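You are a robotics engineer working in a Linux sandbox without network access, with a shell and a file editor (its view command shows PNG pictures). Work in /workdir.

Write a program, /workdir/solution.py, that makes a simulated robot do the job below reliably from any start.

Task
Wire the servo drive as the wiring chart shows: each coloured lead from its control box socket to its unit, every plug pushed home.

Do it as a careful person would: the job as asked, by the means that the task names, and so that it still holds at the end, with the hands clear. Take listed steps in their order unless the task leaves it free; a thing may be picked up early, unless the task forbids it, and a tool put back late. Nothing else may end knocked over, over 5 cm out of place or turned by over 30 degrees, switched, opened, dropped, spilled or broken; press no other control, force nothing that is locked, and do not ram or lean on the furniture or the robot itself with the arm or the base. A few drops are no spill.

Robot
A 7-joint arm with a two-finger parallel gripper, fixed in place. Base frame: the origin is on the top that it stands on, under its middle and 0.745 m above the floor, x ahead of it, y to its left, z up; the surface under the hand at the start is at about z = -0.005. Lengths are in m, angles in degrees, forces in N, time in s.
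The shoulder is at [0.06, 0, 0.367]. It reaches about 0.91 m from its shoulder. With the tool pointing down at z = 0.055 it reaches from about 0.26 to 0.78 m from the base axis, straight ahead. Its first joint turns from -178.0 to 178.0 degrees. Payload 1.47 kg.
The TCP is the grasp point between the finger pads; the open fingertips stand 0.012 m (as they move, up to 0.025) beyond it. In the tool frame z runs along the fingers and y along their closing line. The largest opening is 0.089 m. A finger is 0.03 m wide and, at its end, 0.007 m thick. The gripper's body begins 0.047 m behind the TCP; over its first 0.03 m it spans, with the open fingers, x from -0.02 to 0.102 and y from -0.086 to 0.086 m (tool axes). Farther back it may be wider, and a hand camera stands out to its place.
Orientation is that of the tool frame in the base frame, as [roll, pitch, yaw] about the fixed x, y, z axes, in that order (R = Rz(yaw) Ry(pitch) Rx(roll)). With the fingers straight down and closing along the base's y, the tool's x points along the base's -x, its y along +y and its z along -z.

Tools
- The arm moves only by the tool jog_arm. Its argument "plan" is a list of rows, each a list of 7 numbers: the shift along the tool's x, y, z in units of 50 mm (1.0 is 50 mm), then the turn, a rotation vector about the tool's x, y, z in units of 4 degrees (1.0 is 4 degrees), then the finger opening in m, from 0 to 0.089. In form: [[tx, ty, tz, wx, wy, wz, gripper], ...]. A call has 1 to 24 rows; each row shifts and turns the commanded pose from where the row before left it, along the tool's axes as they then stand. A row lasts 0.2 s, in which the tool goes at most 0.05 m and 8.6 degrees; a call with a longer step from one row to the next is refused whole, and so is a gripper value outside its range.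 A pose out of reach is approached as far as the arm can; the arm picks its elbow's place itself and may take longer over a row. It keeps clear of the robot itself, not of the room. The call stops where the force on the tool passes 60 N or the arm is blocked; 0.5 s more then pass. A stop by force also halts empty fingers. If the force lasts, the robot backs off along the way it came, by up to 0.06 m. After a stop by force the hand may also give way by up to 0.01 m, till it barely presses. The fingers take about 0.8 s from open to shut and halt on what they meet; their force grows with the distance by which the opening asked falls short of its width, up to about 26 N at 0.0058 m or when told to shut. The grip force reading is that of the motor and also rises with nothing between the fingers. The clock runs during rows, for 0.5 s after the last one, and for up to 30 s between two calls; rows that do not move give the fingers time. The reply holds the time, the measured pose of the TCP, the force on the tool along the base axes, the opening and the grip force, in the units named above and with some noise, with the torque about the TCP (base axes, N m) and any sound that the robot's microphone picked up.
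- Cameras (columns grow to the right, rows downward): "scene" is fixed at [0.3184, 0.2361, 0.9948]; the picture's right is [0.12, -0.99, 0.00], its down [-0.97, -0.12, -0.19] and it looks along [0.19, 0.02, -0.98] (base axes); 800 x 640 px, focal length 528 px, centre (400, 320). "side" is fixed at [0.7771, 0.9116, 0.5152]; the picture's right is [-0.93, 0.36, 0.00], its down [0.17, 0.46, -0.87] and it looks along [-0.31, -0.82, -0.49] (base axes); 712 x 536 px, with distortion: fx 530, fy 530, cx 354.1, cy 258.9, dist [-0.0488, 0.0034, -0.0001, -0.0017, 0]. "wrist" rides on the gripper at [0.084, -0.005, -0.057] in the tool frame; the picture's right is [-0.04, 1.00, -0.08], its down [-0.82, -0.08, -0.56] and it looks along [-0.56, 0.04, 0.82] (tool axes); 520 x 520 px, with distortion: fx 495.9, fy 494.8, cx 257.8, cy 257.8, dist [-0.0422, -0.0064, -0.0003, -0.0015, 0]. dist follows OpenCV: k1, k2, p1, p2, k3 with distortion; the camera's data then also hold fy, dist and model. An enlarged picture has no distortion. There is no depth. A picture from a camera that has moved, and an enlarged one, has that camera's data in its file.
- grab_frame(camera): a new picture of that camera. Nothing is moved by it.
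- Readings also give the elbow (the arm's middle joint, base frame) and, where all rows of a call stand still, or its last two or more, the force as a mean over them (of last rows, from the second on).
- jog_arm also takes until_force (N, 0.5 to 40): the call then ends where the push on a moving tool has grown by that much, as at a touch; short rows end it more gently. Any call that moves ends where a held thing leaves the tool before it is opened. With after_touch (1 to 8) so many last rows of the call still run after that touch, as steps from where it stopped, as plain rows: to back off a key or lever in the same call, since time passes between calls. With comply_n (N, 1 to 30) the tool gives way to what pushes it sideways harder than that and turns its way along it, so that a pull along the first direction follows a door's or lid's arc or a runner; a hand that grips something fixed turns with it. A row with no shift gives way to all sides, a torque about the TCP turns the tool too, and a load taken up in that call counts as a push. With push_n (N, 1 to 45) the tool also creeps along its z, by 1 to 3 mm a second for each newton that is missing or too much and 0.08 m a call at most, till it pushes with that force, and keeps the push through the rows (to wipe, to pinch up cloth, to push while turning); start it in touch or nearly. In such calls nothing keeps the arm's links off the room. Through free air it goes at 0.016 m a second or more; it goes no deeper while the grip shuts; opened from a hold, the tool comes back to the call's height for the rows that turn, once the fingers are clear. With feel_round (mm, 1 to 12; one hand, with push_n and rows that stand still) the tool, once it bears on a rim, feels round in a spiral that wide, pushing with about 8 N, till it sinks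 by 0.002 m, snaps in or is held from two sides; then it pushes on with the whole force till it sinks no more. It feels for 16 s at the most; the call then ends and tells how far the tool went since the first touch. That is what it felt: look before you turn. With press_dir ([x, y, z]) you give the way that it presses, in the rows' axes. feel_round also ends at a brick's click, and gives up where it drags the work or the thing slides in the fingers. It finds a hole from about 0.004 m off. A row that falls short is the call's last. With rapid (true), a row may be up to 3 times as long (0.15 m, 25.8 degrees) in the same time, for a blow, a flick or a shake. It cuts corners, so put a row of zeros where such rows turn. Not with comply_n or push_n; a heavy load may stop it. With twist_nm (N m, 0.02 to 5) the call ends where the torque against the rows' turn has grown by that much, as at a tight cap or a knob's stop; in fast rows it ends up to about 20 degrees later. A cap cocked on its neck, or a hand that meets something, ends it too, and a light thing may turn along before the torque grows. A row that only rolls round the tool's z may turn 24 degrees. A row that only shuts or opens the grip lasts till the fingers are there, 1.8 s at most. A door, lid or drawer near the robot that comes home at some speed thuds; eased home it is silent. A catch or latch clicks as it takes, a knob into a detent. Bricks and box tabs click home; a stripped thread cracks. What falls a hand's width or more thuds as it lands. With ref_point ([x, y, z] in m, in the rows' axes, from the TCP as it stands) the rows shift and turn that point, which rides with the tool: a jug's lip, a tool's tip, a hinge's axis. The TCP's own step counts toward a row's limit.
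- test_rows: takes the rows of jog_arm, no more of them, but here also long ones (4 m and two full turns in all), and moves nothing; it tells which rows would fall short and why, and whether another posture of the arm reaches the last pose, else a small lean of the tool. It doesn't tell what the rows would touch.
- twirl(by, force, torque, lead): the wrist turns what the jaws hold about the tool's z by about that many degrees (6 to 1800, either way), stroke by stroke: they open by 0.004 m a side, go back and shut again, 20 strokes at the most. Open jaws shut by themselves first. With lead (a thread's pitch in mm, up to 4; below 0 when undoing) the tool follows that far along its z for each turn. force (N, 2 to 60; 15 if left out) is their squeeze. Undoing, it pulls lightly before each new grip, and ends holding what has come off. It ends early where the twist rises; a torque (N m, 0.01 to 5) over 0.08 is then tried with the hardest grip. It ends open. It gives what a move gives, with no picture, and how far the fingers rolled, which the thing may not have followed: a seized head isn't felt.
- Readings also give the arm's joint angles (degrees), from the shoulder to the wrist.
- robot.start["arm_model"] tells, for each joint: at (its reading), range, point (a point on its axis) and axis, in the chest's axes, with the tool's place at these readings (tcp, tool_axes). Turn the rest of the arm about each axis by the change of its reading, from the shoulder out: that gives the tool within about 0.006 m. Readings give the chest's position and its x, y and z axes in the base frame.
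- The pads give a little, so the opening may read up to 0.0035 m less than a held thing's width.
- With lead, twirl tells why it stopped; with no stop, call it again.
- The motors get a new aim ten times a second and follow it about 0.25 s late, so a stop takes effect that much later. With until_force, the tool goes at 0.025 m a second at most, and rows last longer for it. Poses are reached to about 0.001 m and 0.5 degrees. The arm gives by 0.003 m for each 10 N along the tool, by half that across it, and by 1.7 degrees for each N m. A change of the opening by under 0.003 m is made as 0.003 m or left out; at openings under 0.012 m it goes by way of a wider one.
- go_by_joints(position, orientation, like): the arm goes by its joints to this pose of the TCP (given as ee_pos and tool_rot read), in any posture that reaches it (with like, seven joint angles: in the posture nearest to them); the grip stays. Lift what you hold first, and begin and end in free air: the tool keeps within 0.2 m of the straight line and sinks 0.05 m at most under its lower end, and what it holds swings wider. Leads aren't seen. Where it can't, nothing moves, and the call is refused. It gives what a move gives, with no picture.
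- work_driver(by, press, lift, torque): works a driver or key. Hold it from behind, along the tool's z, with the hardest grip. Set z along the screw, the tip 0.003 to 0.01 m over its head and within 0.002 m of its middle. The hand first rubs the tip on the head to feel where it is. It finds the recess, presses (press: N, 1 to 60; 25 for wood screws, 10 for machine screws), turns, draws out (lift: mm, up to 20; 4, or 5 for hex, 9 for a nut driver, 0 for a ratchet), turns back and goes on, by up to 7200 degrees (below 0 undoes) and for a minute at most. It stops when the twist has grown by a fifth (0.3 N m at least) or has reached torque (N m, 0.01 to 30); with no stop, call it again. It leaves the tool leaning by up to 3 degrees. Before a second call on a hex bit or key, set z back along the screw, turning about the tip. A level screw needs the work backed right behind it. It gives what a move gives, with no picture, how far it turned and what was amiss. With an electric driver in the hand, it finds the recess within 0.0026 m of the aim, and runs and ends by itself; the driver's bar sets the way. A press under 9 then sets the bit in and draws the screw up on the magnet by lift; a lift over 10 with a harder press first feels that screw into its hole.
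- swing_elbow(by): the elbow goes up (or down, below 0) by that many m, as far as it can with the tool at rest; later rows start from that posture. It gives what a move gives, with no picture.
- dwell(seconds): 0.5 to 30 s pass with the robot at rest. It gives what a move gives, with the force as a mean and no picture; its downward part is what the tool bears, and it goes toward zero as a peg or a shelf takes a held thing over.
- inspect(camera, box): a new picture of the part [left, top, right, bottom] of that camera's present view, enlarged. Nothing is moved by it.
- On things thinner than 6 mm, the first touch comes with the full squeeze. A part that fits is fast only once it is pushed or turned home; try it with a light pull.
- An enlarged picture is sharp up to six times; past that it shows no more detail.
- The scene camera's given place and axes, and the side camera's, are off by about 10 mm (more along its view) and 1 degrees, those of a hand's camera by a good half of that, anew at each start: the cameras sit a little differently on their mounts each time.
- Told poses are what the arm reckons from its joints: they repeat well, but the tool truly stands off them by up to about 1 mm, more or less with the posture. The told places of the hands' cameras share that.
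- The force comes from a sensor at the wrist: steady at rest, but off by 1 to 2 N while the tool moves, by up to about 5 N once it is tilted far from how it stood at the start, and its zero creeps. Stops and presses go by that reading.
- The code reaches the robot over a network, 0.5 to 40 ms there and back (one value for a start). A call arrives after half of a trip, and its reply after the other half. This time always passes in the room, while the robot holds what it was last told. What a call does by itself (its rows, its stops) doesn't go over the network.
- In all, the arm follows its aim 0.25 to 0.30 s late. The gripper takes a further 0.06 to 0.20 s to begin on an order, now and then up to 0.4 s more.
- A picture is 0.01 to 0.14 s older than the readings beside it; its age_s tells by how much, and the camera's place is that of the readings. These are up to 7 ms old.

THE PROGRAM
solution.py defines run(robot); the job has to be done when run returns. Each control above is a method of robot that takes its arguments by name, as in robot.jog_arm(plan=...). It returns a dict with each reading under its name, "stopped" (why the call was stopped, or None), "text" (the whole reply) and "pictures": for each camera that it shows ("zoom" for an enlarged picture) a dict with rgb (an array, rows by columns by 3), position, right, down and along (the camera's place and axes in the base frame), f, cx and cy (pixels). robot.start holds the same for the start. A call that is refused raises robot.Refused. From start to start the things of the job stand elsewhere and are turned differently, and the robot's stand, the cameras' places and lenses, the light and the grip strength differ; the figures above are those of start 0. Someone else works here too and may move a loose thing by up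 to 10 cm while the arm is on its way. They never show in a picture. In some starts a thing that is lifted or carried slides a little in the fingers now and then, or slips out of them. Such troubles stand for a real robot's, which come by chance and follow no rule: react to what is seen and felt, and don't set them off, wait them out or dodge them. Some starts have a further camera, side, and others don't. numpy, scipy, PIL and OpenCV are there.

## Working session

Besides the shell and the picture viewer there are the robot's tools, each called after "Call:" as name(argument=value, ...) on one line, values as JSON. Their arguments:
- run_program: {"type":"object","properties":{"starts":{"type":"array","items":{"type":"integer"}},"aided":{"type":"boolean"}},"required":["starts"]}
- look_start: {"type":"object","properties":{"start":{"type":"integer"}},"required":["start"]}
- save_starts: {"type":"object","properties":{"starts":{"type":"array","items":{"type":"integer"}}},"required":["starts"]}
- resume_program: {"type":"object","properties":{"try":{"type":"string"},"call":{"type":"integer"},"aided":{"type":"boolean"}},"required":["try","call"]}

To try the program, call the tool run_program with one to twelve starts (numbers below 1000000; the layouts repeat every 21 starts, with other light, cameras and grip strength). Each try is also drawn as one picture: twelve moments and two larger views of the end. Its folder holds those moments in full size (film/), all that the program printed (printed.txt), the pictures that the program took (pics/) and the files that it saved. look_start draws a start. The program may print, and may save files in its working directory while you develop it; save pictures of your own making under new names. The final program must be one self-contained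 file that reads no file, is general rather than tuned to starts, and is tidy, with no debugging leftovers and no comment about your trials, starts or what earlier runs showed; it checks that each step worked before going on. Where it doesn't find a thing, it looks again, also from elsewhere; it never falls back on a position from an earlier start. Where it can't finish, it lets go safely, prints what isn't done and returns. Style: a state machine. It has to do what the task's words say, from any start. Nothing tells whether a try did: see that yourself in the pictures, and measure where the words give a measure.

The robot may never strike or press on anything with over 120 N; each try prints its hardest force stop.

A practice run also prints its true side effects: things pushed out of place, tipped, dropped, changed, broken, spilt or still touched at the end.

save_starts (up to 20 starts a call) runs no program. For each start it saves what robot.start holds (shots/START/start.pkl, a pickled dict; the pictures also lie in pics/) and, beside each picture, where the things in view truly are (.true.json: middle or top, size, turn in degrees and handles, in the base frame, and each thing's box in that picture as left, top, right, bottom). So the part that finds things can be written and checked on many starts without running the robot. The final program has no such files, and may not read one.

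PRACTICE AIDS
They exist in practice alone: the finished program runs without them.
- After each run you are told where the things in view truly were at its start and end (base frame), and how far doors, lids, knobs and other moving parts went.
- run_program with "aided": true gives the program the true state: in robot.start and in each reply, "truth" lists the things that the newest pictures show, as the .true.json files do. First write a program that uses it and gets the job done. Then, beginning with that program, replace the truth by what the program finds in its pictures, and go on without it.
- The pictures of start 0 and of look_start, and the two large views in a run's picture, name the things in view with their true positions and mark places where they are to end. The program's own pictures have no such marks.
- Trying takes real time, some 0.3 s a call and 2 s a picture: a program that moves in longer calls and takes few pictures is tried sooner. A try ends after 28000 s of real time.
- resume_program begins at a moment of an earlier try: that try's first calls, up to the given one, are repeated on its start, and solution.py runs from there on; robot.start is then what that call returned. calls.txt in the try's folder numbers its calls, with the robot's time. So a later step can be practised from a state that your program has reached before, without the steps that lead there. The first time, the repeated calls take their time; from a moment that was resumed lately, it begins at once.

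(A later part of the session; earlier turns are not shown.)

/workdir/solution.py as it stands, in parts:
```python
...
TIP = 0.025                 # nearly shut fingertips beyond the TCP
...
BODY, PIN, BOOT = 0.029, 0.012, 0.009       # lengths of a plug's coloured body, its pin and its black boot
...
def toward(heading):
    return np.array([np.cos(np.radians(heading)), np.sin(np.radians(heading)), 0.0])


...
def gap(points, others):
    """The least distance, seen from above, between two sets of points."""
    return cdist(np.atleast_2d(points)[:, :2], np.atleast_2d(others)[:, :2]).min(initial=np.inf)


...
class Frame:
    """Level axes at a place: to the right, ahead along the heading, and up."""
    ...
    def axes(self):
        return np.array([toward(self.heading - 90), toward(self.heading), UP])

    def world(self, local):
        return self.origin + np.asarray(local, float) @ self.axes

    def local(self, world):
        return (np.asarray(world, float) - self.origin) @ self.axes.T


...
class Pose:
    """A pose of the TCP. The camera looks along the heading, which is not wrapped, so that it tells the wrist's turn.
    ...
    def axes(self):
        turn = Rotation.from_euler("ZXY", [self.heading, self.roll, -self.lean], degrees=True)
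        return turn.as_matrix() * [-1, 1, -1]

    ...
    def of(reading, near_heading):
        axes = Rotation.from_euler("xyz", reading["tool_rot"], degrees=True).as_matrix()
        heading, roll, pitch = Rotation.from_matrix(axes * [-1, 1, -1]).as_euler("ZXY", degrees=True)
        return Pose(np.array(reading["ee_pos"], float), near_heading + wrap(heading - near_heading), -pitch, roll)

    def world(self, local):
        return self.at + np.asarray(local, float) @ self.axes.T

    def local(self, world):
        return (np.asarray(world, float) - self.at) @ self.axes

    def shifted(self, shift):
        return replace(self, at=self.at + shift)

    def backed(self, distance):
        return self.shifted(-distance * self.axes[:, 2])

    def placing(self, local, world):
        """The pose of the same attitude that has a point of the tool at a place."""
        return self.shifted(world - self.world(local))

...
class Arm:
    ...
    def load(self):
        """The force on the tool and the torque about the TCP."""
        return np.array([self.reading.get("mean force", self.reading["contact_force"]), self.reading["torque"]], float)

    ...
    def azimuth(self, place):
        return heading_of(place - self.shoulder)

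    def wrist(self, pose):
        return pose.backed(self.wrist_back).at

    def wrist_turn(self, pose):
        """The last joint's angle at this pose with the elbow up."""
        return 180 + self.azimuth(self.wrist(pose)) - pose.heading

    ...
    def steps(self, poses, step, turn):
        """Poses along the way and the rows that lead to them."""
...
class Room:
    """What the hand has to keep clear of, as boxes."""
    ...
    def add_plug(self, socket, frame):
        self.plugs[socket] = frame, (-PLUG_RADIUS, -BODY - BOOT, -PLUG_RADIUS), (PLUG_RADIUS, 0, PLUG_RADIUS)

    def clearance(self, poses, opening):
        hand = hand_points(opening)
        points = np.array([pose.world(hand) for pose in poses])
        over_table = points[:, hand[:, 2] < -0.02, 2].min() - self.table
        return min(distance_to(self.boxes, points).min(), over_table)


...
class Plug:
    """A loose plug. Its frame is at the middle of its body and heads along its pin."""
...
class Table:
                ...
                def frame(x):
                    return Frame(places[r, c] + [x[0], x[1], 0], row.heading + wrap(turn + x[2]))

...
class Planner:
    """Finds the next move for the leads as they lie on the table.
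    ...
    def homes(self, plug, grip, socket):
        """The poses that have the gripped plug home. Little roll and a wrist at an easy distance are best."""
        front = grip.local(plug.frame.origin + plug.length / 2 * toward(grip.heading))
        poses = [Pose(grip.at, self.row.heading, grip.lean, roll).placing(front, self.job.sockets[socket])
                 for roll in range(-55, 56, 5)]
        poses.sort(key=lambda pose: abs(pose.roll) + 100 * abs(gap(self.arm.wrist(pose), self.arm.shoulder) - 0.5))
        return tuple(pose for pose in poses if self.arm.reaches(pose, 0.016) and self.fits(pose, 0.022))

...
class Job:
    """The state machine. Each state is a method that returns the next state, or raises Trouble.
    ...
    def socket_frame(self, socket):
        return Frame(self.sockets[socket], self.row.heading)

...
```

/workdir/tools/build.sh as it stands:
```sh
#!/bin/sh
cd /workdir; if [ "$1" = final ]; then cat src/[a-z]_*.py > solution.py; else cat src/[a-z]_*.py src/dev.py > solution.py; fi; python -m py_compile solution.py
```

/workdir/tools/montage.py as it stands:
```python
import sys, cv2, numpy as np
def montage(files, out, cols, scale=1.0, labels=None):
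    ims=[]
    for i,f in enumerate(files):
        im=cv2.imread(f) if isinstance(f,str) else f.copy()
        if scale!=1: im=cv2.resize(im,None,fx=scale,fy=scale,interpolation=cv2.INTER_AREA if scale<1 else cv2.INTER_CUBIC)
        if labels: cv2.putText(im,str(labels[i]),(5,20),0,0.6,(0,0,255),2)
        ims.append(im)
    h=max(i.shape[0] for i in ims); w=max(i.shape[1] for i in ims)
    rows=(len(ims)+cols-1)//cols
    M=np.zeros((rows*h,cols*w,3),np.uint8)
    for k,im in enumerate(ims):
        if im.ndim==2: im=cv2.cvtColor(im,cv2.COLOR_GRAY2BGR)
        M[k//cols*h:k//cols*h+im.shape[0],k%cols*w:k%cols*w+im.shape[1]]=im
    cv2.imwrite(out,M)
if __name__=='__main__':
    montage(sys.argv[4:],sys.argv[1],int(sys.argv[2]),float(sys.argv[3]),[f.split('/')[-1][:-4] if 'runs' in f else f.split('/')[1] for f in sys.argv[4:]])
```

View /tmp/m.png

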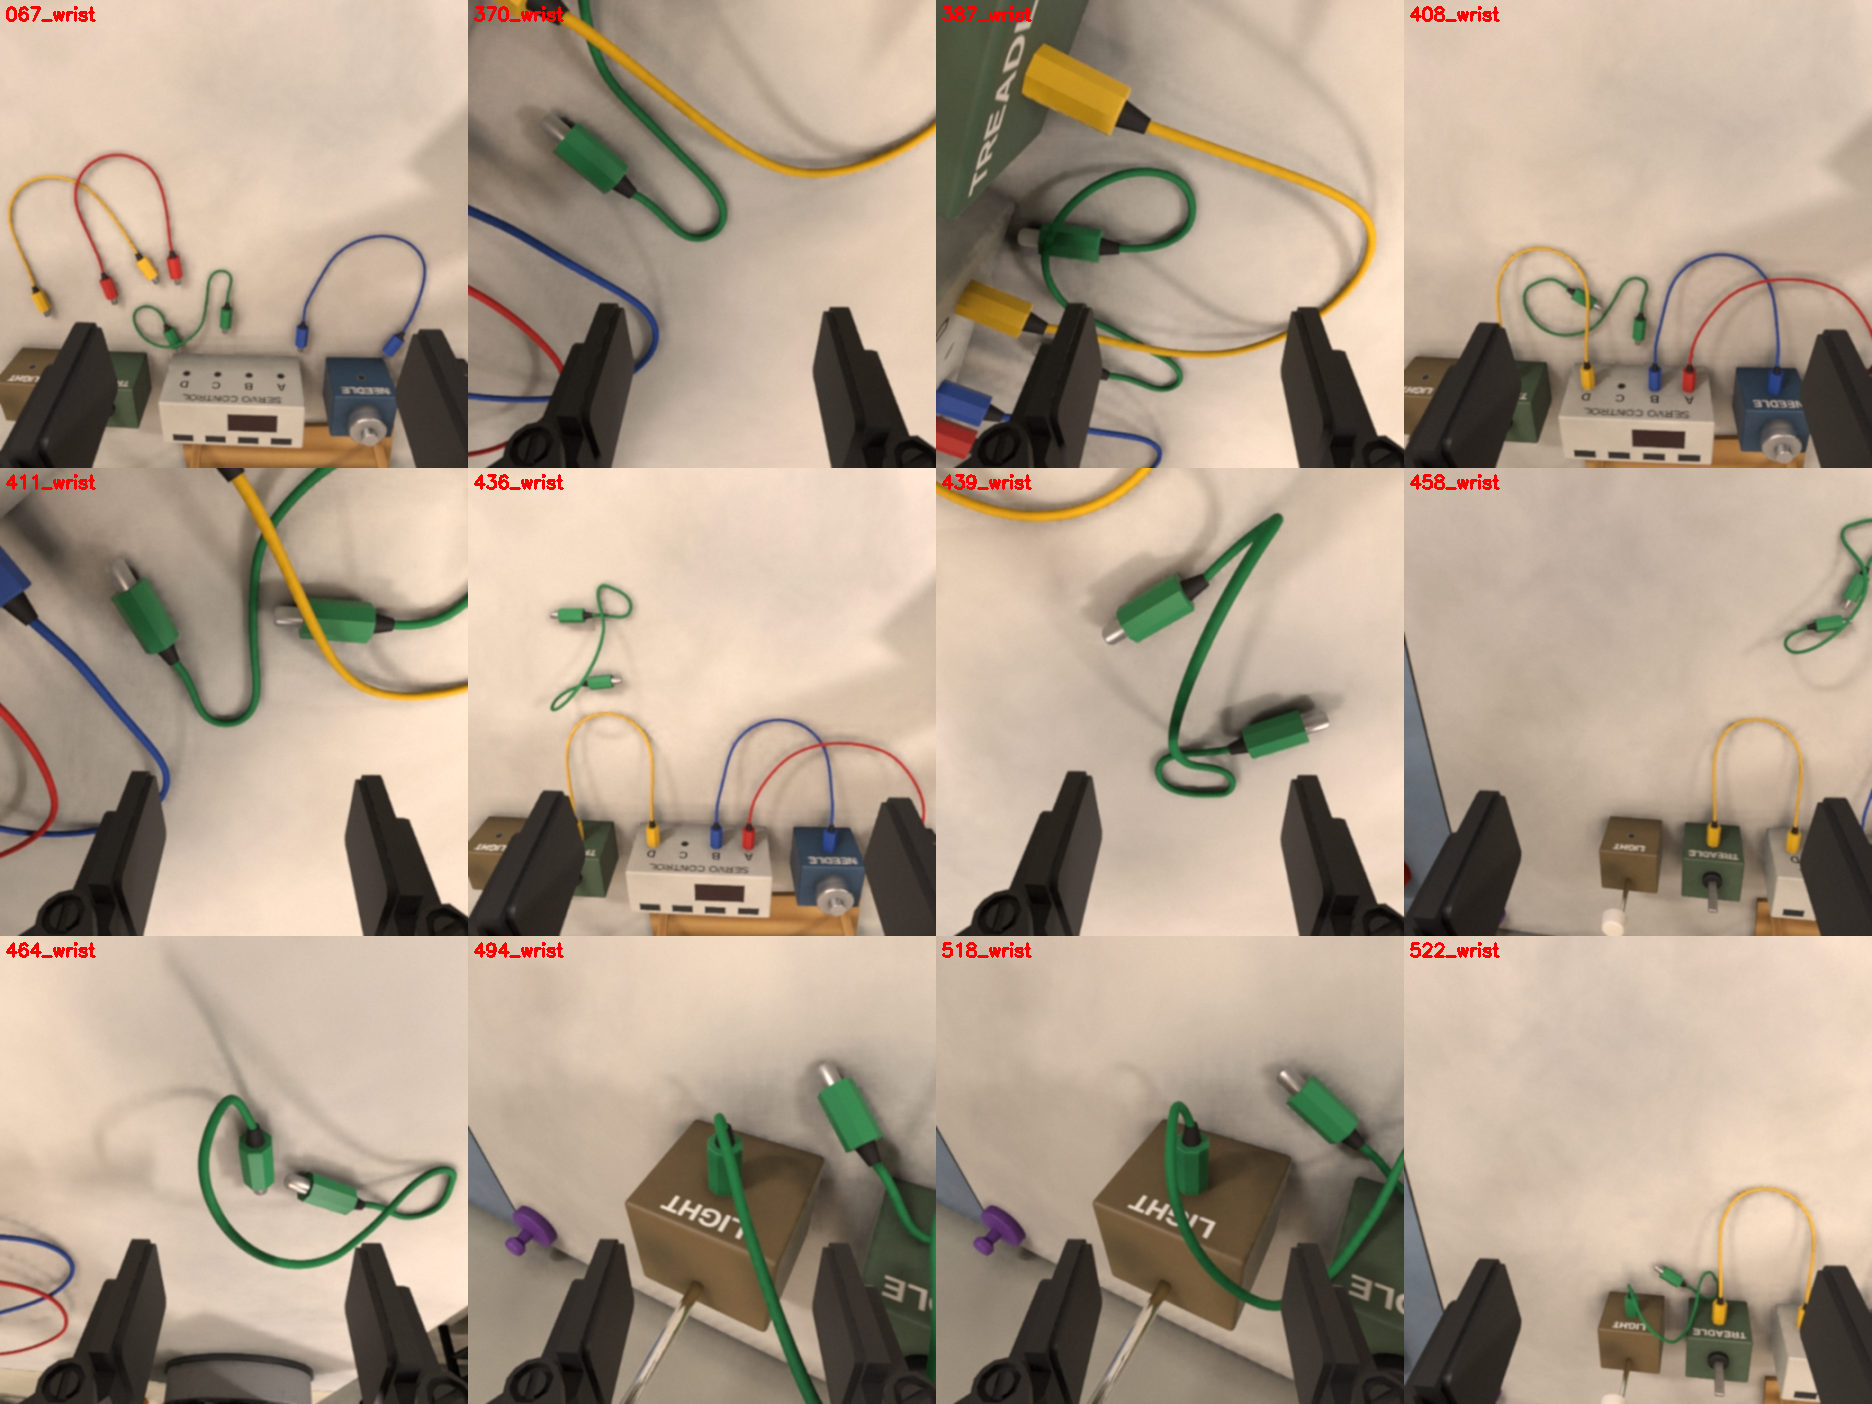

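```bash
cd /workdir && cp -r src src_v7 && cp solution.py /workdir/solution_v7_final.py && tools/build.sh && ls shots | tr '\n' ' '
```

```text
0 1 10 11 12 13 14 15 16 17 18 19 2 20 21 22 23 24 25 26 27 28 29 3 30 31 32 33 34 35 36 37 38 39 4 5 6 7 8 9 
```

Call:
run_program(starts=[1018,1009,1014])

```text
start 1018: the program ran to its end; ended at 1025 s after 479 calls; force stops 0; side effects: none; picture: runs/029_start1018/film.png
truly, at the start (base frame, m): red lead middle [0.672, 0.214, 0.001]; red plug middle [0.609, 0.317, 0.007], turned 2.0 degrees; red plug middle [0.729, 0.321, 0.007], turned 2.0 degrees; blue lead middle [0.307, 0.078, 0.001]; blue plug middle [0.183, 0.104, 0.007], turned 46.0 degrees; blue plug middle [0.293, 0.208, 0.007], turned 40.0 degrees; green lead middle [0.463, 0.126, 0.001]; green plug middle [0.392, 0.209, 0.007], turned 11.0 degrees; green plug middle [0.471, 0.242, 0.007], turned 14.0 degrees; yellow lead middle [0.804, -0.005, 0.001]; yellow plug middle [0.687, 0.049, 0.007], turned 48.0 degrees; yellow plug middle [0.838, 0.126, 0.007], turned 10.0 degrees; wiring chart middle [0.535, 0.482, 0.202], turned -2.0 degrees; binding reel middle [0.069, 0.558, 0.011], turned -12.0 degrees
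truly, at the end (base frame, m): red lead middle [0.315, 0.209, 0.027]; red plug middle [0.213, 0.308, 0.043], turned -4.0 degrees; red plug middle [0.432, 0.293, 0.043], turned -4.0 degrees; blue lead middle [0.391, 0.196, 0.02]; blue plug middle [0.328, 0.3, 0.043], turned -4.0 degrees; blue plug middle [0.476, 0.29, 0.043], turned -4.0 degrees; green lead middle [0.645, 0.198, 0.024]; green plug middle [0.52, 0.287, 0.043], turned -3.0 degrees; green plug middle [0.782, 0.269, 0.043], turned -5.0 degrees; yellow lead middle [0.609, 0.178, 0.021]; yellow plug middle [0.563, 0.284, 0.043], turned -4.0 degrees; yellow plug middle [0.667, 0.277, 0.043], turned -4.0 degrees; wiring chart middle [0.535, 0.482, 0.202], turned -2.0 degrees
All four leads are wired.

start 1009: the program ran to its end; ended at 968 s after 480 calls; force stops 0; side effects: none; picture: runs/029_start1009/film.png
truly, at the start (base frame, m): red lead middle [0.221, -0.541, -0.002]; red plug middle [0.324, -0.446, 0.004], turned -67.0 degrees; red plug middle [0.318, -0.588, 0.004], turned -72.0 degrees; blue lead middle [0.237, -0.254, -0.002]; blue plug middle [0.311, -0.164, 0.004], turned -54.0 degrees; blue plug middle [0.35, -0.245, 0.004], turned -62.0 degrees; green lead middle [0.192, -0.435, -0.002]; green plug middle [0.25, -0.35, 0.004], turned -53.0 degrees; green plug middle [0.284, -0.378, 0.004], turned -34.0 degrees; yellow lead middle [0.195, -0.67, -0.002]; yellow plug middle [0.296, -0.684, 0.004], turned -134.0 degrees; yellow plug middle [0.272, -0.765, 0.004], turned -118.0 degrees
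truly, at the end (base frame, m): red lead middle [0.261, -0.275, 0.024]; red plug middle [0.359, -0.174, 0.04], turned -94.0 degrees; red plug middle [0.345, -0.394, 0.039], turned -94.0 degrees; blue lead middle [0.248, -0.352, 0.016]; blue plug middle [0.351, -0.289, 0.039], turned -94.0 degrees; blue plug middle [0.342, -0.437, 0.04], turned -94.0 degrees; green lead middle [0.251, -0.6, 0.044]; green plug middle [0.339, -0.48, 0.04], turned -94.0 degrees; green plug middle [0.322, -0.743, 0.04], turned -94.0 degrees; yellow lead middle [0.249, -0.558, 0.038]; yellow plug middle [0.336, -0.523, 0.04], turned -94.0 degrees; yellow plug middle [0.329, -0.628, 0.04], turned -94.0 degrees; wiring chart middle [0.539, -0.578, 0.21], turned -89.0 degrees
All four leads are wired.

start 1014: the program ran to its end; ended at 1685 s after 860 calls; force stops 0; side effects: none; picture: runs/029_start1014/film.png
truly, at the start (base frame, m): red lead middle [0.486, -0.396, -0.004]; red plug middle [0.507, -0.29, 0.0], turned -43.0 degrees; red plug middle [0.593, -0.338, 0.0], turned -36.0 degrees; blue lead middle [0.347, -0.09, -0.005]; blue plug middle [0.401, 0.008, 0.0], turned -75.0 degrees; blue plug middle [0.475, -0.095, 0.0], turned -51.0 degrees; green lead middle [0.557, -0.239, -0.001]; green plug middle [0.522, -0.192, 0.0], turned -54.0 degrees; green plug middle [0.599, -0.225, 0.0], turned -27.0 degrees; yellow lead middle [0.558, -0.448, -0.005]; yellow plug middle [0.533, -0.317, 0.0], turned -20.0 degrees; yellow plug middle [0.679, -0.4, 0.0], turned -35.0 degrees; wiring chart middle [0.657, 0.047, 0.184], turned -45.0 degrees
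truly, at the end (base frame, m): red lead middle [0.371, -0.076, 0.018]; red plug middle [0.367, 0.066, 0.035], turned -49.0 degrees; red plug middle [0.513, -0.1, 0.035], turned -49.0 degrees; blue lead middle [0.415, -0.139, 0.013]; blue plug middle [0.443, -0.02, 0.035], turned -49.0 degrees; blue plug middle [0.541, -0.132, 0.035], turned -49.0 degrees; green lead middle [0.6, -0.291, 0.042]; green plug middle [0.568, -0.165, 0.036], turned 134.0 degrees; green plug middle [0.742, -0.362, 0.035], turned 129.0 degrees; yellow lead middle [0.559, -0.306, 0.012]; yellow plug middle [0.597, -0.196, 0.035], turned -49.0 degrees; yellow plug middle [0.667, -0.276, 0.035], turned -49.0 degrees; wiring chart middle [0.657, 0.047, 0.184], turned -45.0 degrees
324 lay_out: the lead has caught on something
371 pick: the fingers don't hold the lead
460 lay_out: the lead has caught on something
487 lay_out: the lead has caught on something
513 lay_out: the lead has caught on something
537 lay_out: the lead has caught on something
564 lay_out: the lead has caught on something
590 lay_out: the lead has caught on something
617 lay_out: the lead has caught on something
642 lay_out: the lead has caught on something
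666 lay_out: the lead has caught on something
691 lay_out: the lead has caught on something
708 pick: the fingers met something
720 survey: no lead is seen that can be gripped
xxno snap 804 green 2
push again 808 green 2
no snap 829 green 2
All four leads are wired.
```

Call:
save_starts(starts=[2000,2001,2002,2003,2004,2005,2006,2007,2008,2009,2010,2011,2012,2013,2014,2015,2016,2017,2018,2019])

```text
shots/2000: start.pkl, pics/000_scene.true.json, pics/000_wrist.true.json, pics/000_side.true.json
shots/2001: start.pkl, pics/000_scene.true.json, pics/000_wrist.true.json, pics/000_side.true.json
shots/2002: start.pkl, pics/000_scene.true.json, pics/000_wrist.true.json, pics/000_side.true.json
shots/2003: start.pkl, pics/000_scene.true.json, pics/000_wrist.true.json, pics/000_side.true.json
shots/2004: start.pkl, pics/000_scene.true.json, pics/000_wrist.true.json, pics/000_side.true.json
shots/2005: start.pkl, pics/000_scene.true.json, pics/000_wrist.true.json, pics/000_side.true.json
shots/2006: start.pkl, pics/000_scene.true.json, pics/000_wrist.true.json, pics/000_side.true.json
shots/2007: start.pkl, pics/000_scene.true.json, pics/000_wrist.true.json, pics/000_side.true.json
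shots/2008: start.pkl, pics/000_scene.true.json, pics/000_wrist.true.json, pics/000_side.true.json
shots/2009: start.pkl, pics/000_scene.true.json, pics/000_wrist.true.json, pics/000_side.true.json
shots/2010: start.pkl, pics/000_scene.true.json, pics/000_wrist.true.json, pics/000_side.true.json
shots/2011: start.pkl, pics/000_scene.true.json, pics/000_wrist.true.json, pics/000_side.true.json
shots/2012: start.pkl, pics/000_scene.true.json, pics/000_wrist.true.json, pics/000_side.true.json
shots/2013: start.pkl, pics/000_scene.true.json, pics/000_wrist.true.json, pics/000_side.true.json
shots/2014: start.pkl, pics/000_scene.true.json, pics/000_wrist.true.json, pics/000_side.true.json
shots/2015: start.pkl, pics/000_scene.true.json, pics/000_wrist.true.json, pics/000_side.true.json
shots/2016: start.pkl, pics/000_scene.true.json, pics/000_wrist.true.json, pics/000_side.true.json
shots/2017: start.pkl, pics/000_scene.true.json, pics/000_wrist.true.json, pics/000_side.true.json
shots/2018: start.pkl, pics/000_scene.true.json, pics/000_wrist.true.json, pics/000_side.true.json
shots/2019: start.pkl, pics/000_scene.true.json, pics/000_wrist.true.json, pics/000_side.true.json
```

```bash
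cd /workdir && cat > /tmp/probe.py <<'EOF'

import pickle
def run(robot):
    K = pickle.load(open('/workdir/runs/029_start1018/kept.pkl', 'rb'))
    T = [k for k in K if k['tag'] == 'table'][0]
    st = K[0]['start']
    print({k: v for k, v in robot.start.items() if k not in ('pictures', 'text', 'truth')})
    print(st['arm_model'])
    robot.start.setdefault('arm_model', st['arm_model'])
    real = robot.start
    class F: start = st
    job = Job(F); job.robot = job.arm.robot = robot
    arm = job.arm
    arm.reading = real; arm.opening = 0.0
    arm.aim = Pose.of(real, 180 + arm.azimuth(real["ee_pos"]) - real["joint angles"][6])
    job.row = Frame(**T['row']); job.sockets = T['sockets']; job.wiring = T['wiring']
    job.room = Room(job.row, [job.row.local(job.sockets[i])[0] for i in range(4, 8)]); job.room.table = T['z']
    for s in (0, 1, 5): job.room.add_plug(s, job.socket_frame(s))
    print(arm.aim, job.row)
    front = np.array([-0.009 - 0.0145, 0, 0.0])
    mid = arm.aim.world([-0.009, 0, TIP - 0.006]); mid[2] = T['z'] + 0.008
    plug = Plug('red', Frame(mid, arm.aim.heading), BODY, 0)
    P = Planner.__new__(Planner); P.job = job; P.arm = arm; P.row = job.row; P.room = job.room; P.margin = 0
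    front = arm.aim.local(plug.frame.origin + plug.length / 2 * toward(arm.aim.heading))
    print([h.roll for h in P.homes(plug, arm.aim, 4)])
    for roll in range(-30, 40, 5):
        home = Pose(mid, job.row.heading, arm.aim.lean, roll).placing(front, job.sockets[4])
        before = home.shifted(-(PIN + 0.008) * job.row.axes[1])
        way = arm.aim.backed(0.085), before.backed(0.045), before, home
        r = robot.test_rows(plan=arm.steps(way, 0.1, 25)[1][:24])
        print(roll, round(gap(arm.wrist(home), arm.shoulder), 3), round(arm.wrist_turn(home)), round(job.room.clearance([home], 0.022), 4), r['text'][:400])
EOF
cat src/[a-z]_*.py /tmp/probe.py > solution.py; grep -n "INSERT" runs/029_start1018/trace.txt; sed -n 185,204p runs/028_start1018/calls.txt
```

```text
100:INSERT 82 blue 1 roll 0 first [-0.  -7.8 -0.3] end [ 0.1  0.6 -0.3 -0.4 -0.3] max 21.0 snap
160:INSERT 120 blue 5 roll 25 first [ 0.4 -9.3 -0.1] end [ 0.4 -0.5 -0.  -0.4 -0.5] max 21.7 snap
249:INSERT 182 red 0 roll 0 first [ -0.4 -10.   -0.6] end [-0.4  0.4  0.1 -0.4  0.2] max 24.9 snap
309:INSERT 220 red 4 roll 25 first [-0.4 -8.9 -0.9] end [-0.2 -0.2 -0.7 -3.4 -0.9] max 23.6 snap
401:INSERT 285 green 7 roll -25 first [ 0.1 -8.4 -0.8] end [ 0.3  0.2 -0.8 -1.   0. ] max 20.8 snap
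461:INSERT 324 green 2 roll 0 first [-0.1 -9.7 -0.5] end [0.  0.4 0.2 0.1 0.1] max 28.1 snap
580:INSERT 412 yellow 6 roll -25 first [-0.1 -8.8  0.3] end [-0.1 -0.   0.5  0.2  0. ] max 22.3 snap
637:INSERT 449 yellow 3 roll 0 first [-0.2 -9.1 -0. ] end [ 0.1  0.5 -0.1  0.3  0.1] max 22.7 snap
185 377.6 s jog_arm
186 377.6 s grab_frame
187 380.6 s jog_arm
188 380.6 s grab_frame
189 382.6 s jog_arm
190 382.7 s grab_frame
191 390.0 s jog_arm
192 390.0 s grab_frame
193 391.8 s jog_arm
194 395.0 s jog_arm
195 396.2 s jog_arm
196 397.4 s jog_arm
197 398.6 s jog_arm
198 399.7 s jog_arm
199 401.3 s jog_arm
200 401.4 s test_rows
201 401.4 s test_rows
202 402.2 s jog_arm
203 402.9 s jog_arm
204 404.3 s jog_arm
```

Call:
resume_program(try="028_start1018", call=199)

```text
start 1018: the program ran to its end; ended at 402 s after 14 calls; force stops 0; side effects: drive red lead a is still touched; picture: runs/031_start1018/film.png
truly, at the start (base frame, m): red lead middle [0.672, 0.214, 0.001]; red plug middle [0.609, 0.317, 0.007], turned 2.0 degrees; red plug middle [0.729, 0.321, 0.007], turned 2.0 degrees; blue lead middle [0.307, 0.078, 0.001]; blue plug middle [0.183, 0.104, 0.007], turned 46.0 degrees; blue plug middle [0.293, 0.208, 0.007], turned 40.0 degrees; green lead middle [0.463, 0.126, 0.001]; green plug middle [0.392, 0.209, 0.007], turned 11.0 degrees; green plug middle [0.471, 0.242, 0.007], turned 14.0 degrees; yellow lead middle [0.804, -0.005, 0.001]; yellow plug middle [0.687, 0.049, 0.007], turned 48.0 degrees; yellow plug middle [0.838, 0.126, 0.007], turned 10.0 degrees; wiring chart middle [0.535, 0.482, 0.202], turned -2.0 degrees; binding reel middle [0.069, 0.558, 0.011], turned -12.0 degrees
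truly, at the end (base frame, m): red lead middle [0.428, 0.138, 0.014]; red plug middle [0.31, 0.127, 0.007], turned 53.0 degrees; red plug middle [0.432, 0.293, 0.043], turned -4.0 degrees; blue lead middle [0.39, 0.195, 0.022]; blue plug middle [0.328, 0.3, 0.043], turned -4.0 degrees; blue plug middle [0.476, 0.29, 0.043], turned -4.0 degrees; green lead middle [0.459, 0.123, 0.001]; green plug middle [0.392, 0.206, 0.007], turned 10.0 degrees; green plug middle [0.471, 0.242, 0.007], turned 13.0 degrees; yellow lead middle [0.808, -0.013, 0.001]; yellow plug middle [0.689, 0.028, 0.007], turned 49.0 degrees; yellow plug middle [0.838, 0.126, 0.007], turned 10.0 degrees; wiring chart middle [0.535, 0.482, 0.202], turned -2.0 degrees
'point': [[0.06, 0.0, 0.0], [0.06, 0.0, 0.0], [0.0038, -0.0911, 0.2728], [0.0239, -0.0465, 0.2918], [0.1746, 0.2677, 0.2483], [0.1746, 0.2677, 0.2483], [0.2082, 0.3359, 0.1513]], 'axis': [[0.0, 0.0, 1.0], [-0.8509, 0.5253, 0.0], [-0.1919, -0.3108, 0.9309], [-0.9031, 0.4271, -0.0435], [0.4154, 0.8438, -0.3397], [-0.8972, 0.4417, 0.0], [0.0003, 0.0005, -1.0]], 'slides': [False, False, False, False, False, False, False], 'tcp': [0.2083, 0.336, 0.0015], 'tool_axes': [[-1.0, 0.0003, -0.0003], [0.0003, 1.0, 0.0005], [0.0003, 0.0005, -1.0]]}}
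{'at': [58.31, -21.42, 6.84, 131.17, 2.65, 70.1, -116.2], 'range': [[-175.0, 175.0], [-116.0, 118.0], [-175.0, 175.0], [-3.0, 181.0], [-175.0, 175.0], [-95.0, 178.0], [-175.0, 175.0]], 'point': [[0.06, 0.0, 0.0], [0.06, 0.0, 0.0], [0.0038, -0.0911, 0.2728], [0.0239, -0.0465, 0.2918], [0.1746, 0.2677, 0.2483], [0.1746, 0.2677, 0.2483], [0.2082, 0.3359, 0.1513]], 'axis': [[0.0, 0.0, 1.0], [-0.8509, 0.5253, 0.0], [-0.1919, -0.3108, 0.9309], [-0.9031, 0.4271, -0.0435], [0.4154, 0.8438, -0.3397], [-0.8972, 0.4417, 0.0], [0.0003, 0.0005, -1.0]], 'slides': [False, False, False, False, False, False, False], 'tcp': [0.2083, 0.336, 0.0015], 'tool_axes': [[-1.0, 0.0003, -0.0003], [0.0003, 1.0, 0.0005], [0.0003, 0.0005, -1.0]]}
Pose(at=array([0.3193, 0.1204, 0.0264]), heading=np.float64(142.4573937575501), lean=np.float64(12.300072655053166), roll=np.float64(-0.1954090968778911)) Frame(origin=array([0.4987993 , 0.30266265, 0.00137932]), heading=np.float64(86.10167816058475))
[25, -25, -30]
-30 0.252 179 0.0074 would fall short: row 4, 5, 6 (row 4: the arm would meet the robot's body; short by 0.04 m and 11.0 degrees; another posture of the arm reaches the last pose)
-25 0.253 175 0.0058 would fall short: row 4, 5, 6 (row 4: the arm would meet the robot's body; short by 0.023 m and 6.0 degrees; another posture of the arm reaches the last pose)
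-20 0.256 170 0.0 would fall short: row 5, 6 (row 5: the arm would meet the robot's body; short by 0.044 m and 0.0 degrees; another posture of the arm reaches the last pose)
-15 0.26 165 0.0 every row is in reach
-10 0.266 161 0.0 every row is in reach
-5 0.275 156 0.0 every row is in reach
0 0.284 152 0.0 every row is in reach
5 0.295 148 0.0 every row is in reach
10 0.308 145 0.0 every row is in reach
15 0.321 142 0.0 every row is in reach
20 0.335 139 0.0 every row is in reach
25 0.349 136 0.0035 every row is in reach
30 0.363 134 0.0 every row is in reach
35 0.377 132 0.0 every row is in reach
```

```bash
cd /workdir && tools/build.sh; grep -n "INSERT\|OFF\|TRY" runs/029_start1014/trace.txt | tail -22; awk '/INSERT 804/,/STATE check_plug/' runs/029_start1014/trace.txt | head -40 | cut -c1-170;  awk '/INSERT 829/,/STATE check_plug/' runs/029_start1014/trace.txt | head -16 | cut -c1-170; ls runs/028_start1009/pics/*.png | xargs -n1 basename | sed 's/_wrist.png//' | tr '\n' ' '
```

```text
428:TRY 0.0 0.0
447:INSERT 304 yellow 3 roll 0 first [ 0.2 -8.5 -0.3] end [-0.   0.3 -0.   0.5 -1.3] max 22.3 snap
463:OFF yellow 3 0.8
605:TRY 0.0 0.0
623:INSERT 436 green 7 roll -25 first [ 1.  -8.5 -1.2] end [ 0.8  0.9 -0.9 -3.8 -2.3] max 24.3 snap
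640:OFF green 7 0.6
1058:TRY 0.0 0.0
1069:TRY 3.4 3.4
1079:TRY -3.4 -3.4000000000000004
1100:INSERT 804 green 2 roll 0 first [-0.  -9.2  0.2] end [ 0.  -5.8  0.1  3.  -2. ] max 37.7 
1128:OFF green 2 4.2
1132:OFF green 2 4.0
1152:INSERT 829 green 2 roll 0 first [ 0.3 -4.8 -0.1] end [ 0.4  0.8 -0.1  3.5 -0.2] max 31.1 
1170:OFF green 2 0.6
1177:OFF blue 1 0.8
1181:OFF blue 5 -0.4
1185:OFF red 0 0.4
1189:OFF red 4 0.4
1193:OFF yellow 6 1.6
1197:OFF yellow 3 1.4
1201:OFF green 7 0.6
1205:OFF green 2 0.6
INSERT 804 green 2 roll 0 first [-0.  -9.2  0.2] end [ 0.  -5.8  0.1  3.  -2. ] max 37.7 
[[  6.    -0.    -9.2    0.2   -0.6   -4.4    1.2    0.04   0.     0.4   -0.    16.  ]
 [  9.     0.    -9.1    0.2   -2.1   -7.3    2.8    0.04  -0.01   0.3   -0.1   16.  ]
 [ 12.    -0.    -9.     0.6   -1.    -8.8    1.2   -0.02   0.01   0.6   -0.4   16.  ]
 [ 14.    -0.    -8.9    0.6   -0.5  -11.5    1.8   -0.05   0.02   0.2   -0.3   16.  ]
 [ 14.    -0.1   -9.2    0.6   -1.2  -13.     2.6   -0.01   0.01  -0.3   -0.3   16.  ]
 [  6.     0.   -10.4    0.1   -0.3   -4.1    1.5   -0.07   0.01  -0.2   -0.3   16.  ]
 [  9.     0.   -10.4    0.1   -1.5   -7.1    3.2   -0.02  -0.02  -0.6   -0.1   16.  ]
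 [ 12.     0.    -9.9    0.3   -0.    -9.     1.8   -0.01   0.03  -1.3   -0.5   16.  ]
 [ 14.     0.    -9.9    0.3   -2.   -12.5    3.5   -0.05   0.    -1.6   -0.6   16.  ]
 [ 14.    -0.    -9.9    0.3    0.5  -11.9    0.6   -0.03   0.02  -1.7   -0.7   16.  ]
 [  6.    -0.2   -8.1   -0.2   -1.5   -4.     2.3    0.02  -0.     0.    -0.2   16.  ]
 [  9.    -0.2   -7.8   -0.1   -0.6   -5.4    1.2   -0.02   0.    -0.2   -0.4   16.  ]
 [ 16.     0.1   -6.3    0.3   -2.3  -10.8    3.3    0.03  -0.01  -0.5   -0.6   16.  ]
 [ 20.     0.1   -6.3    0.3   -3.3  -15.9    4.7    0.06  -0.02  -0.7   -0.8   16.  ]
 [ 24.     0.2   -6.2    0.3   -2.   -20.3    3.3    0.03  -0.01  -0.6   -1.3   16.  ]
 [ 28.     0.1   -6.2    0.3   -1.4  -23.8    2.4    0.15   0.01  -0.8   -1.5   16.  ]
 [ 32.     0.1   -6.1    0.3   -2.3  -28.2    3.7    0.11  -0.01  -0.2   -1.3   16.  ]
 [ 36.     0.    -6.2   -0.    -3.   -33.4    4.1    0.15   0.04   0.4   -1.8   16.  ]
 [ 40.     0.    -6.     0.1   -3.   -36.6    3.2    0.11   0.01   1.4   -1.8   16.  ]
 [ 40.    -0.1   -6.     0.1   -2.4  -37.7    2.7    0.18  -0.     1.7   -1.7   16.  ]
 [  2.    -0.2   -5.9    0.2   -1.    -1.9    0.5    0.05  -0.03   2.5   -1.6   16.  ]
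 [  0.     0.    -5.8    0.1   -0.7   -1.    -0.1    0.04  -0.02   3.    -2.    16.  ]]
  805 jog_arm {'plan': 3} 1602.0 [0.5573, -0.1734, 0.0563] [179.4, 10.4, -140.8] F [-0.7, 0.0, -0.1] g 0.024 q [-1, 39, -20, 115, 47, 30, 84] []
  806 jog_arm {'plan': 3, 'until_force': 5.0} 1605.0 [0.5488, -0.1803, 0.1153] [179.4, 10.4, -140.8] F [-0.7, 0.2, -0.1] g 0.024 q [2, 30, -26, 119, 40, 35, 88] []
STATE check_plug green 2
INSERT 829 green 2 roll 0 first [ 0.3 -4.8 -0.1] end [ 0.4  0.8 -0.1  3.5 -0.2] max 31.1 
[[  4.     0.3   -4.8   -0.1   -0.6   -3.3    0.7    0.04   0.03   0.1   -0.    16.3 ]
 [  8.     0.3   -4.7   -0.1   -1.3   -5.9    1.5    0.05   0.02   0.3    0.3   16.  ]
 [ 12.     0.2   -4.7   -0.1   -1.3   -9.     0.8    0.07   0.01   0.1    0.5   16.  ]
 [ 16.     0.4   -3.5   -0.3   -1.6  -12.4    1.7    0.03   0.     0.4    0.4   16.  ]
 [ 20.     0.3   -2.4   -0.1   -3.9  -16.4    3.7    0.06  -0.     0.7    0.3   16.  ]
 [ 24.     0.4   -2.3   -0.1   -2.2  -19.9    2.1    0.08   0.04   0.7   -0.2   16.  ]
 [ 28.     0.4   -2.3   -0.1   -3.3  -25.     3.9    0.18   0.02   0.7   -0.2   16.  ]
 [ 32.     0.    -1.2   -0.2   -1.8  -25.9    1.8    0.1    0.05   1.9   -0.1   16.  ]
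 [ 36.     0.4    0.2   -0.3   -2.5  -31.1    2.1    0.23  -0.01   2.6    0.    16.  ]
 [  2.     0.4    0.7   -0.3   -1.4   -1.7    0.9    0.1   -0.03   3.     0.3   16.  ]
 [  0.     0.4    0.8   -0.1    0.8   -0.8    0.3   -0.03   0.     3.5   -0.2   16.  ]]
  830 jog_arm {'plan': 1} 1639.8 [0.564, -0.1693, 0.0552] [179.4, 7.5, -139.0] F [-0.7, -0.5, 0.1] g 0.016 q [1, 40, -21, 114, 41, 31, 88] []
  831 jog_arm {'plan': 3} 1641.4 [0.564, -0.1693, 0.0551] [179.4, 7.5, -139.0] F [-0.5, 0.0, 0.1] g 0.024 q [1, 40, -21, 114, 41, 31, 88] []
  832 jog_arm {'plan': 3, 'until_force': 5.0} 1644.4 [0.5577, -0.1742, 0.1143] [179.4, 7.5, -139.0] F [-0.1, 0.0, -0.1] g 0.024 q [4, 32, -26, 116, 35, 36, 92] []
STATE check_plug green 2
000_scene.png 000_side.png 000 001_scene.png 007 009 012 014 016 019 021 024 026 032 034 036 042 044 046 052 058 060 062 075 078 080 086 1001 1030 1033 1035 1037 1039 1067 1070 1073 1076 1079 1082 1085 1088 1091 110 112 114 119 148 153 155 157 162 196 200 203 205 208 240 244 247 249 252 269 271 273 276 309 314 316 318 322 345 347 349 351 370 372 374 377 397 399 401 404 435 438 440 442 444 520 522 524 527 538 540 542 544 623 625 627 631 633 635 638 655 657 659 661 690 692 702 704 706 708 787 789 802 805 807 809 894 896 910 912 914 916 931 933 935 937 968 971 973 975 977 995 997 999 
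```

View /workdir/runs/028_start1009/film.png

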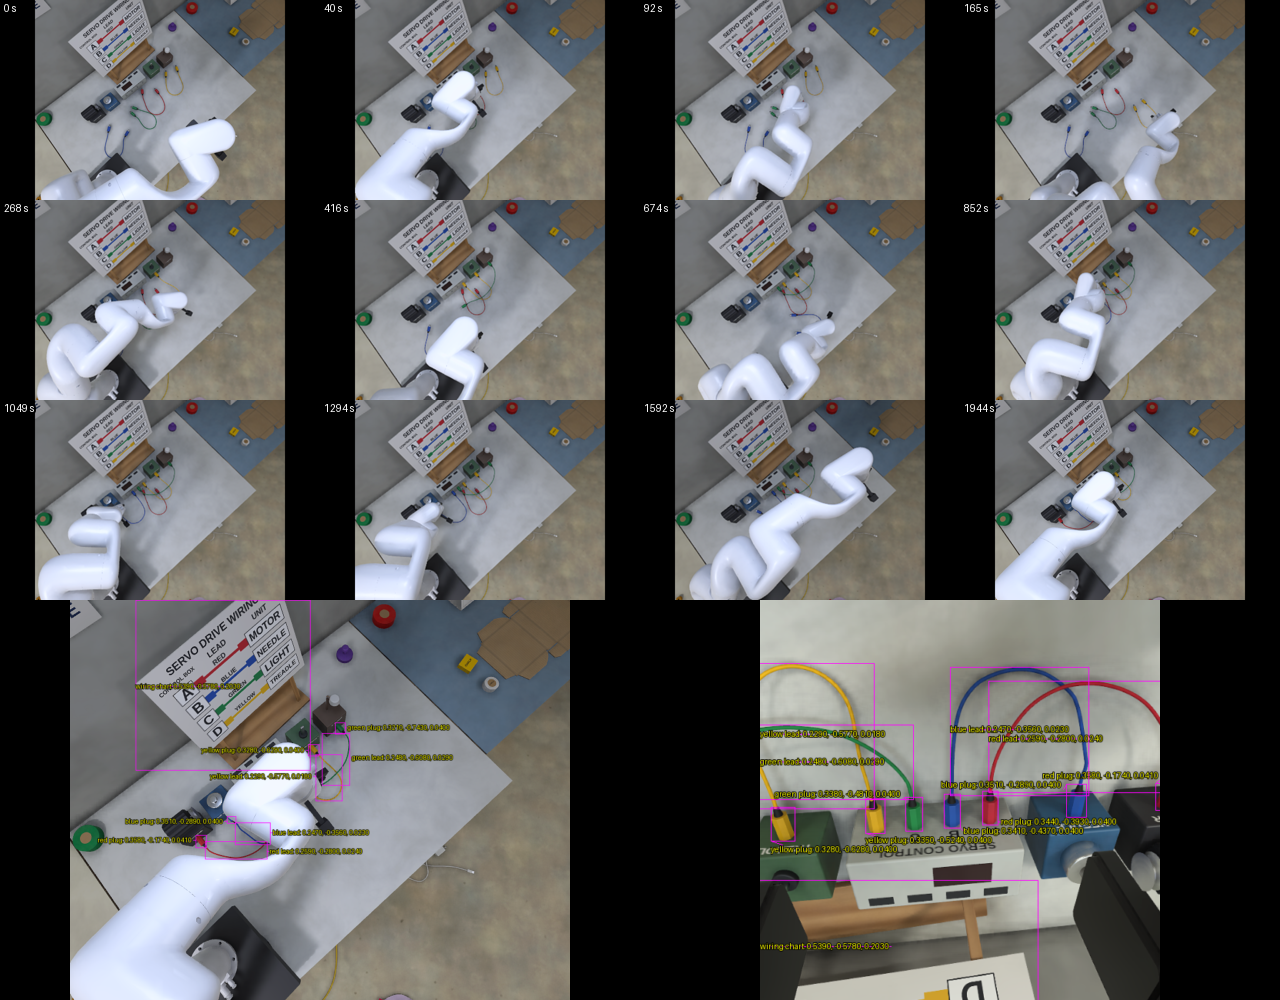

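Call:
save_starts(starts=[2020,2021,2022,2023,2024,2025,2026,2027,2028,2029,2030,2031,2032,2033,2034,2035,2036,2037,2038,2039])

```text
shots/2020: start.pkl, pics/000_scene.true.json, pics/000_wrist.true.json, pics/000_side.true.json
shots/2021: start.pkl, pics/000_scene.true.json, pics/000_wrist.true.json, pics/000_side.true.json
shots/2022: start.pkl, pics/000_scene.true.json, pics/000_wrist.true.json, pics/000_side.true.json
shots/2023: start.pkl, pics/000_scene.true.json, pics/000_wrist.true.json, pics/000_side.true.json
shots/2024: start.pkl, pics/000_scene.true.json, pics/000_wrist.true.json, pics/000_side.true.json
shots/2025: start.pkl, pics/000_scene.true.json, pics/000_wrist.true.json, pics/000_side.true.json
shots/2026: start.pkl, pics/000_scene.true.json, pics/000_wrist.true.json, pics/000_side.true.json
shots/2027: start.pkl, pics/000_scene.true.json, pics/000_wrist.true.json, pics/000_side.true.json
shots/2028: start.pkl, pics/000_scene.true.json, pics/000_wrist.true.json, pics/000_side.true.json
shots/2029: start.pkl, pics/000_scene.true.json, pics/000_wrist.true.json, pics/000_side.true.json
shots/2030: start.pkl, pics/000_scene.true.json, pics/000_wrist.true.json, pics/000_side.true.json
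shots/2031: start.pkl, pics/000_scene.true.json, pics/000_wrist.true.json, pics/000_side.true.json
shots/2032: start.pkl, pics/000_scene.true.json, pics/000_wrist.true.json, pics/000_side.true.json
shots/2033: start.pkl, pics/000_scene.true.json, pics/000_wrist.true.json, pics/000_side.true.json
shots/2034: start.pkl, pics/000_scene.true.json, pics/000_wrist.true.json, pics/000_side.true.json
shots/2035: start.pkl, pics/000_scene.true.json, pics/000_wrist.true.json, pics/000_side.true.json
shots/2036: start.pkl, pics/000_scene.true.json, pics/000_wrist.true.json, pics/000_side.true.json
shots/2037: start.pkl, pics/000_scene.true.json, pics/000_wrist.true.json, pics/000_side.true.json
shots/2038: start.pkl, pics/000_scene.true.json, pics/000_wrist.true.json, pics/000_side.true.json
shots/2039: start.pkl, pics/000_scene.true.json, pics/000_wrist.true.json, pics/000_side.true.json
```

Call:
save_starts(starts=[2040,2041,2042,2043,2044,2045,2046,2047,2048,2049,2050,2051,2052,2053,2054,2055,2056,2057,2058,2059])

```text
shots/2040: start.pkl, pics/000_scene.true.json, pics/000_wrist.true.json, pics/000_side.true.json
shots/2041: start.pkl, pics/000_scene.true.json, pics/000_wrist.true.json, pics/000_side.true.json
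shots/2042: start.pkl, pics/000_scene.true.json, pics/000_wrist.true.json, pics/000_side.true.json
shots/2043: start.pkl, pics/000_scene.true.json, pics/000_wrist.true.json, pics/000_side.true.json
shots/2044: start.pkl, pics/000_scene.true.json, pics/000_wrist.true.json, pics/000_side.true.json
shots/2045: start.pkl, pics/000_scene.true.json, pics/000_wrist.true.json, pics/000_side.true.json
shots/2046: start.pkl, pics/000_scene.true.json, pics/000_wrist.true.json, pics/000_side.true.json
shots/2047: start.pkl, pics/000_scene.true.json, pics/000_wrist.true.json, pics/000_side.true.json
shots/2048: start.pkl, pics/000_scene.true.json, pics/000_wrist.true.json, pics/000_side.true.json
shots/2049: start.pkl, pics/000_scene.true.json, pics/000_wrist.true.json, pics/000_side.true.json
shots/2050: start.pkl, pics/000_scene.true.json, pics/000_wrist.true.json, pics/000_side.true.json
shots/2051: start.pkl, pics/000_scene.true.json, pics/000_wrist.true.json, pics/000_side.true.json
shots/2052: start.pkl, pics/000_scene.true.json, pics/000_wrist.true.json, pics/000_side.true.json
shots/2053: start.pkl, pics/000_scene.true.json, pics/000_wrist.true.json, pics/000_side.true.json
shots/2054: start.pkl, pics/000_scene.true.json, pics/000_wrist.true.json, pics/000_side.true.json
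shots/2055: start.pkl, pics/000_scene.true.json, pics/000_wrist.true.json, pics/000_side.true.json
shots/2056: start.pkl, pics/000_scene.true.json, pics/000_wrist.true.json, pics/000_side.true.json
shots/2057: start.pkl, 
shots/2058: start.pkl, pics/000_scene.true.json, pics/000_wrist.true.json, pics/000_side.true.json
shots/2059: start.pkl, pics/000_scene.true.json, pics/000_wrist.true.json, pics/000_side.true.json
```

Call:
save_starts(starts=[2060,2061,2062,2063,2064,2065,2066,2067,2068,2069,2070,2071,2072,2073,2074,2075,2076,2077,2078,2079])

```text
shots/2060: start.pkl, pics/000_scene.true.json, pics/000_wrist.true.json, pics/000_side.true.json
shots/2061: start.pkl, pics/000_scene.true.json, pics/000_wrist.true.json, pics/000_side.true.json
shots/2062: start.pkl, pics/000_scene.true.json, pics/000_wrist.true.json, pics/000_side.true.json
shots/2063: start.pkl, pics/000_scene.true.json, pics/000_wrist.true.json, pics/000_side.true.json
shots/2064: start.pkl, pics/000_scene.true.json, pics/000_wrist.true.json, pics/000_side.true.json
shots/2065: start.pkl, pics/000_scene.true.json, pics/000_wrist.true.json, pics/000_side.true.json
shots/2066: start.pkl, pics/000_scene.true.json, pics/000_wrist.true.json, pics/000_side.true.json
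shots/2067: start.pkl, pics/000_scene.true.json, pics/000_wrist.true.json, pics/000_side.true.json
shots/2068: start.pkl, pics/000_scene.true.json, pics/000_wrist.true.json, pics/000_side.true.json
shots/2069: start.pkl, pics/000_scene.true.json, pics/000_wrist.true.json, pics/000_side.true.json
shots/2070: start.pkl, pics/000_scene.true.json, pics/000_wrist.true.json, pics/000_side.true.json
shots/2071: start.pkl, pics/000_scene.true.json, pics/000_wrist.true.json, pics/000_side.true.json
shots/2072: start.pkl, pics/000_scene.true.json, pics/000_wrist.true.json, pics/000_side.true.json
shots/2073: start.pkl, pics/000_scene.true.json, pics/000_wrist.true.json, pics/000_side.true.json
shots/2074: start.pkl, pics/000_scene.true.json, pics/000_wrist.true.json, pics/000_side.true.json
shots/2075: start.pkl, pics/000_scene.true.json, pics/000_wrist.true.json, pics/000_side.true.json
shots/2076: start.pkl, pics/000_scene.true.json, pics/000_wrist.true.json, pics/000_side.true.json
shots/2077: start.pkl, pics/000_scene.true.json, pics/000_wrist.true.json, pics/000_side.true.json
shots/2078: start.pkl, pics/000_scene.true.json, pics/000_wrist.true.json, pics/000_side.true.json
shots/2079: start.pkl, pics/000_scene.true.json, pics/000_wrist.true.json, pics/000_side.true.json
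```

Call:
save_starts(starts=[2080,2081,2082,2083,2084,2085,2086,2087,2088,2089,2090,2091,2092,2093,2094,2095,2096,2097,2098,2099])

```text
shots/2080: start.pkl, pics/000_scene.true.json, pics/000_wrist.true.json, pics/000_side.true.json
shots/2081: start.pkl, pics/000_scene.true.json, pics/000_wrist.true.json, pics/000_side.true.json
shots/2082: start.pkl, pics/000_scene.true.json, pics/000_wrist.true.json, pics/000_side.true.json
shots/2083: start.pkl, pics/000_scene.true.json, pics/000_wrist.true.json, pics/000_side.true.json
shots/2084: start.pkl, pics/000_scene.true.json, pics/000_wrist.true.json, pics/000_side.true.json
shots/2085: start.pkl, pics/000_scene.true.json, pics/000_wrist.true.json, pics/000_side.true.json
shots/2086: start.pkl, pics/000_scene.true.json, pics/000_wrist.true.json, pics/000_side.true.json
shots/2087: start.pkl, pics/000_scene.true.json, pics/000_wrist.true.json, pics/000_side.true.json
shots/2088: start.pkl, pics/000_scene.true.json, pics/000_wrist.true.json, pics/000_side.true.json
shots/2089: start.pkl, pics/000_scene.true.json, pics/000_wrist.true.json, pics/000_side.true.json
shots/2090: start.pkl, pics/000_scene.true.json, pics/000_wrist.true.json, pics/000_side.true.json
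shots/2091: start.pkl, pics/000_scene.true.json, pics/000_wrist.true.json, pics/000_side.true.json
shots/2092: start.pkl, pics/000_scene.true.json, pics/000_wrist.true.json, pics/000_side.true.json
shots/2093: start.pkl, pics/000_scene.true.json, pics/000_wrist.true.json, pics/000_side.true.json
shots/2094: start.pkl, pics/000_scene.true.json, pics/000_wrist.true.json, pics/000_side.true.json
shots/2095: start.pkl, pics/000_scene.true.json, pics/000_wrist.true.json, pics/000_side.true.json
shots/2096: start.pkl, pics/000_scene.true.json, pics/000_wrist.true.json, pics/000_side.true.json
shots/2097: start.pkl, pics/000_scene.true.json, pics/000_wrist.true.json, pics/000_side.true.json
shots/2098: start.pkl, pics/000_scene.true.json, pics/000_wrist.true.json, pics/000_side.true.json
shots/2099: start.pkl, pics/000_scene.true.json, pics/000_wrist.true.json, pics/000_side.true.json
```

```bash
cd /workdir && P=runs/028_start1009/pics; python tools/montage.py /tmp/m.png 4 0.8 $(for n in 444 520 527 544 623 638 661 690 708 787 809 894 916 937 968 977; do echo $P/${n}_wrist.png; done); python - <<'EOF'
import json,glob,numpy as np
d=json.load(open('/workdir/shots/2000/pics/000_scene.true.json'))
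print(json.dumps(d)[:1500])
EOF
```

```text
{"time_s": 0.0, "things": [{"name": "red lead", "centre": [0.244, -0.536, -0.006], "corners": [[0.334, -0.581, -0.001], [0.313, -0.463, -0.001], [0.195, -0.503, -0.007], [0.209, -0.584, -0.007]], "top_z": -0.001, "box": [382, 274, 469, 351]}, {"name": "red plug", "centre": [0.337, -0.459, -0.001], "size": [0.016, 0.016, 0.052], "yaw": -80.0, "tilt": 90, "foot_top_z": [-0.009, 0.008], "box": [355, 317, 383, 332]}, {"name": "red plug", "centre": [0.358, -0.577, -0.001], "size": [0.016, 0.016, 0.052], "yaw": -80.0, "tilt": 90, "foot_top_z": [-0.009, 0.008], "box": [382, 263, 409, 277]}, {"name": "blue lead", "centre": [0.237, -0.205, -0.006], "corners": [[0.332, -0.185, -0.001], [0.283, -0.148, -0.001], [0.173, -0.19, -0.007], [0.197, -0.246, -0.007]], "top_z": -0.001, "box": [278, 450, 371, 512]}, {"name": "blue plug", "centre": [0.301, -0.133, -0.001], "size": [0.016, 0.016, 0.052], "yaw": -49.0, "tilt": 90, "foot_top_z": [-0.009, 0.008], "box": [256, 486, 289, 500]}, {"name": "blue plug", "centre": [0.352, -0.172, -0.001], "size": [0.016, 0.016, 0.052], "yaw": -55.0, "tilt": 90, "foot_top_z": [-0.009, 0.008], "box": [247, 449, 279, 461]}, {"name": "green lead", "centre": [0.258, -0.312, -0.005], "corners": [[0.321, -0.259, -0.001], [0.215, -0.259, -0.003], [0.212, -0.337, -0.007], [0.354, -0.376, -0.001]], "top_z": -0.001, "box": [310, 356, 391, 458]}, {"name": "green plug", "centre": [0.343, -0.266, -0.001], "size": [0.016, 0.016, 0.052], "yaw": -107.0, "tilt": 90, "foot_top
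```

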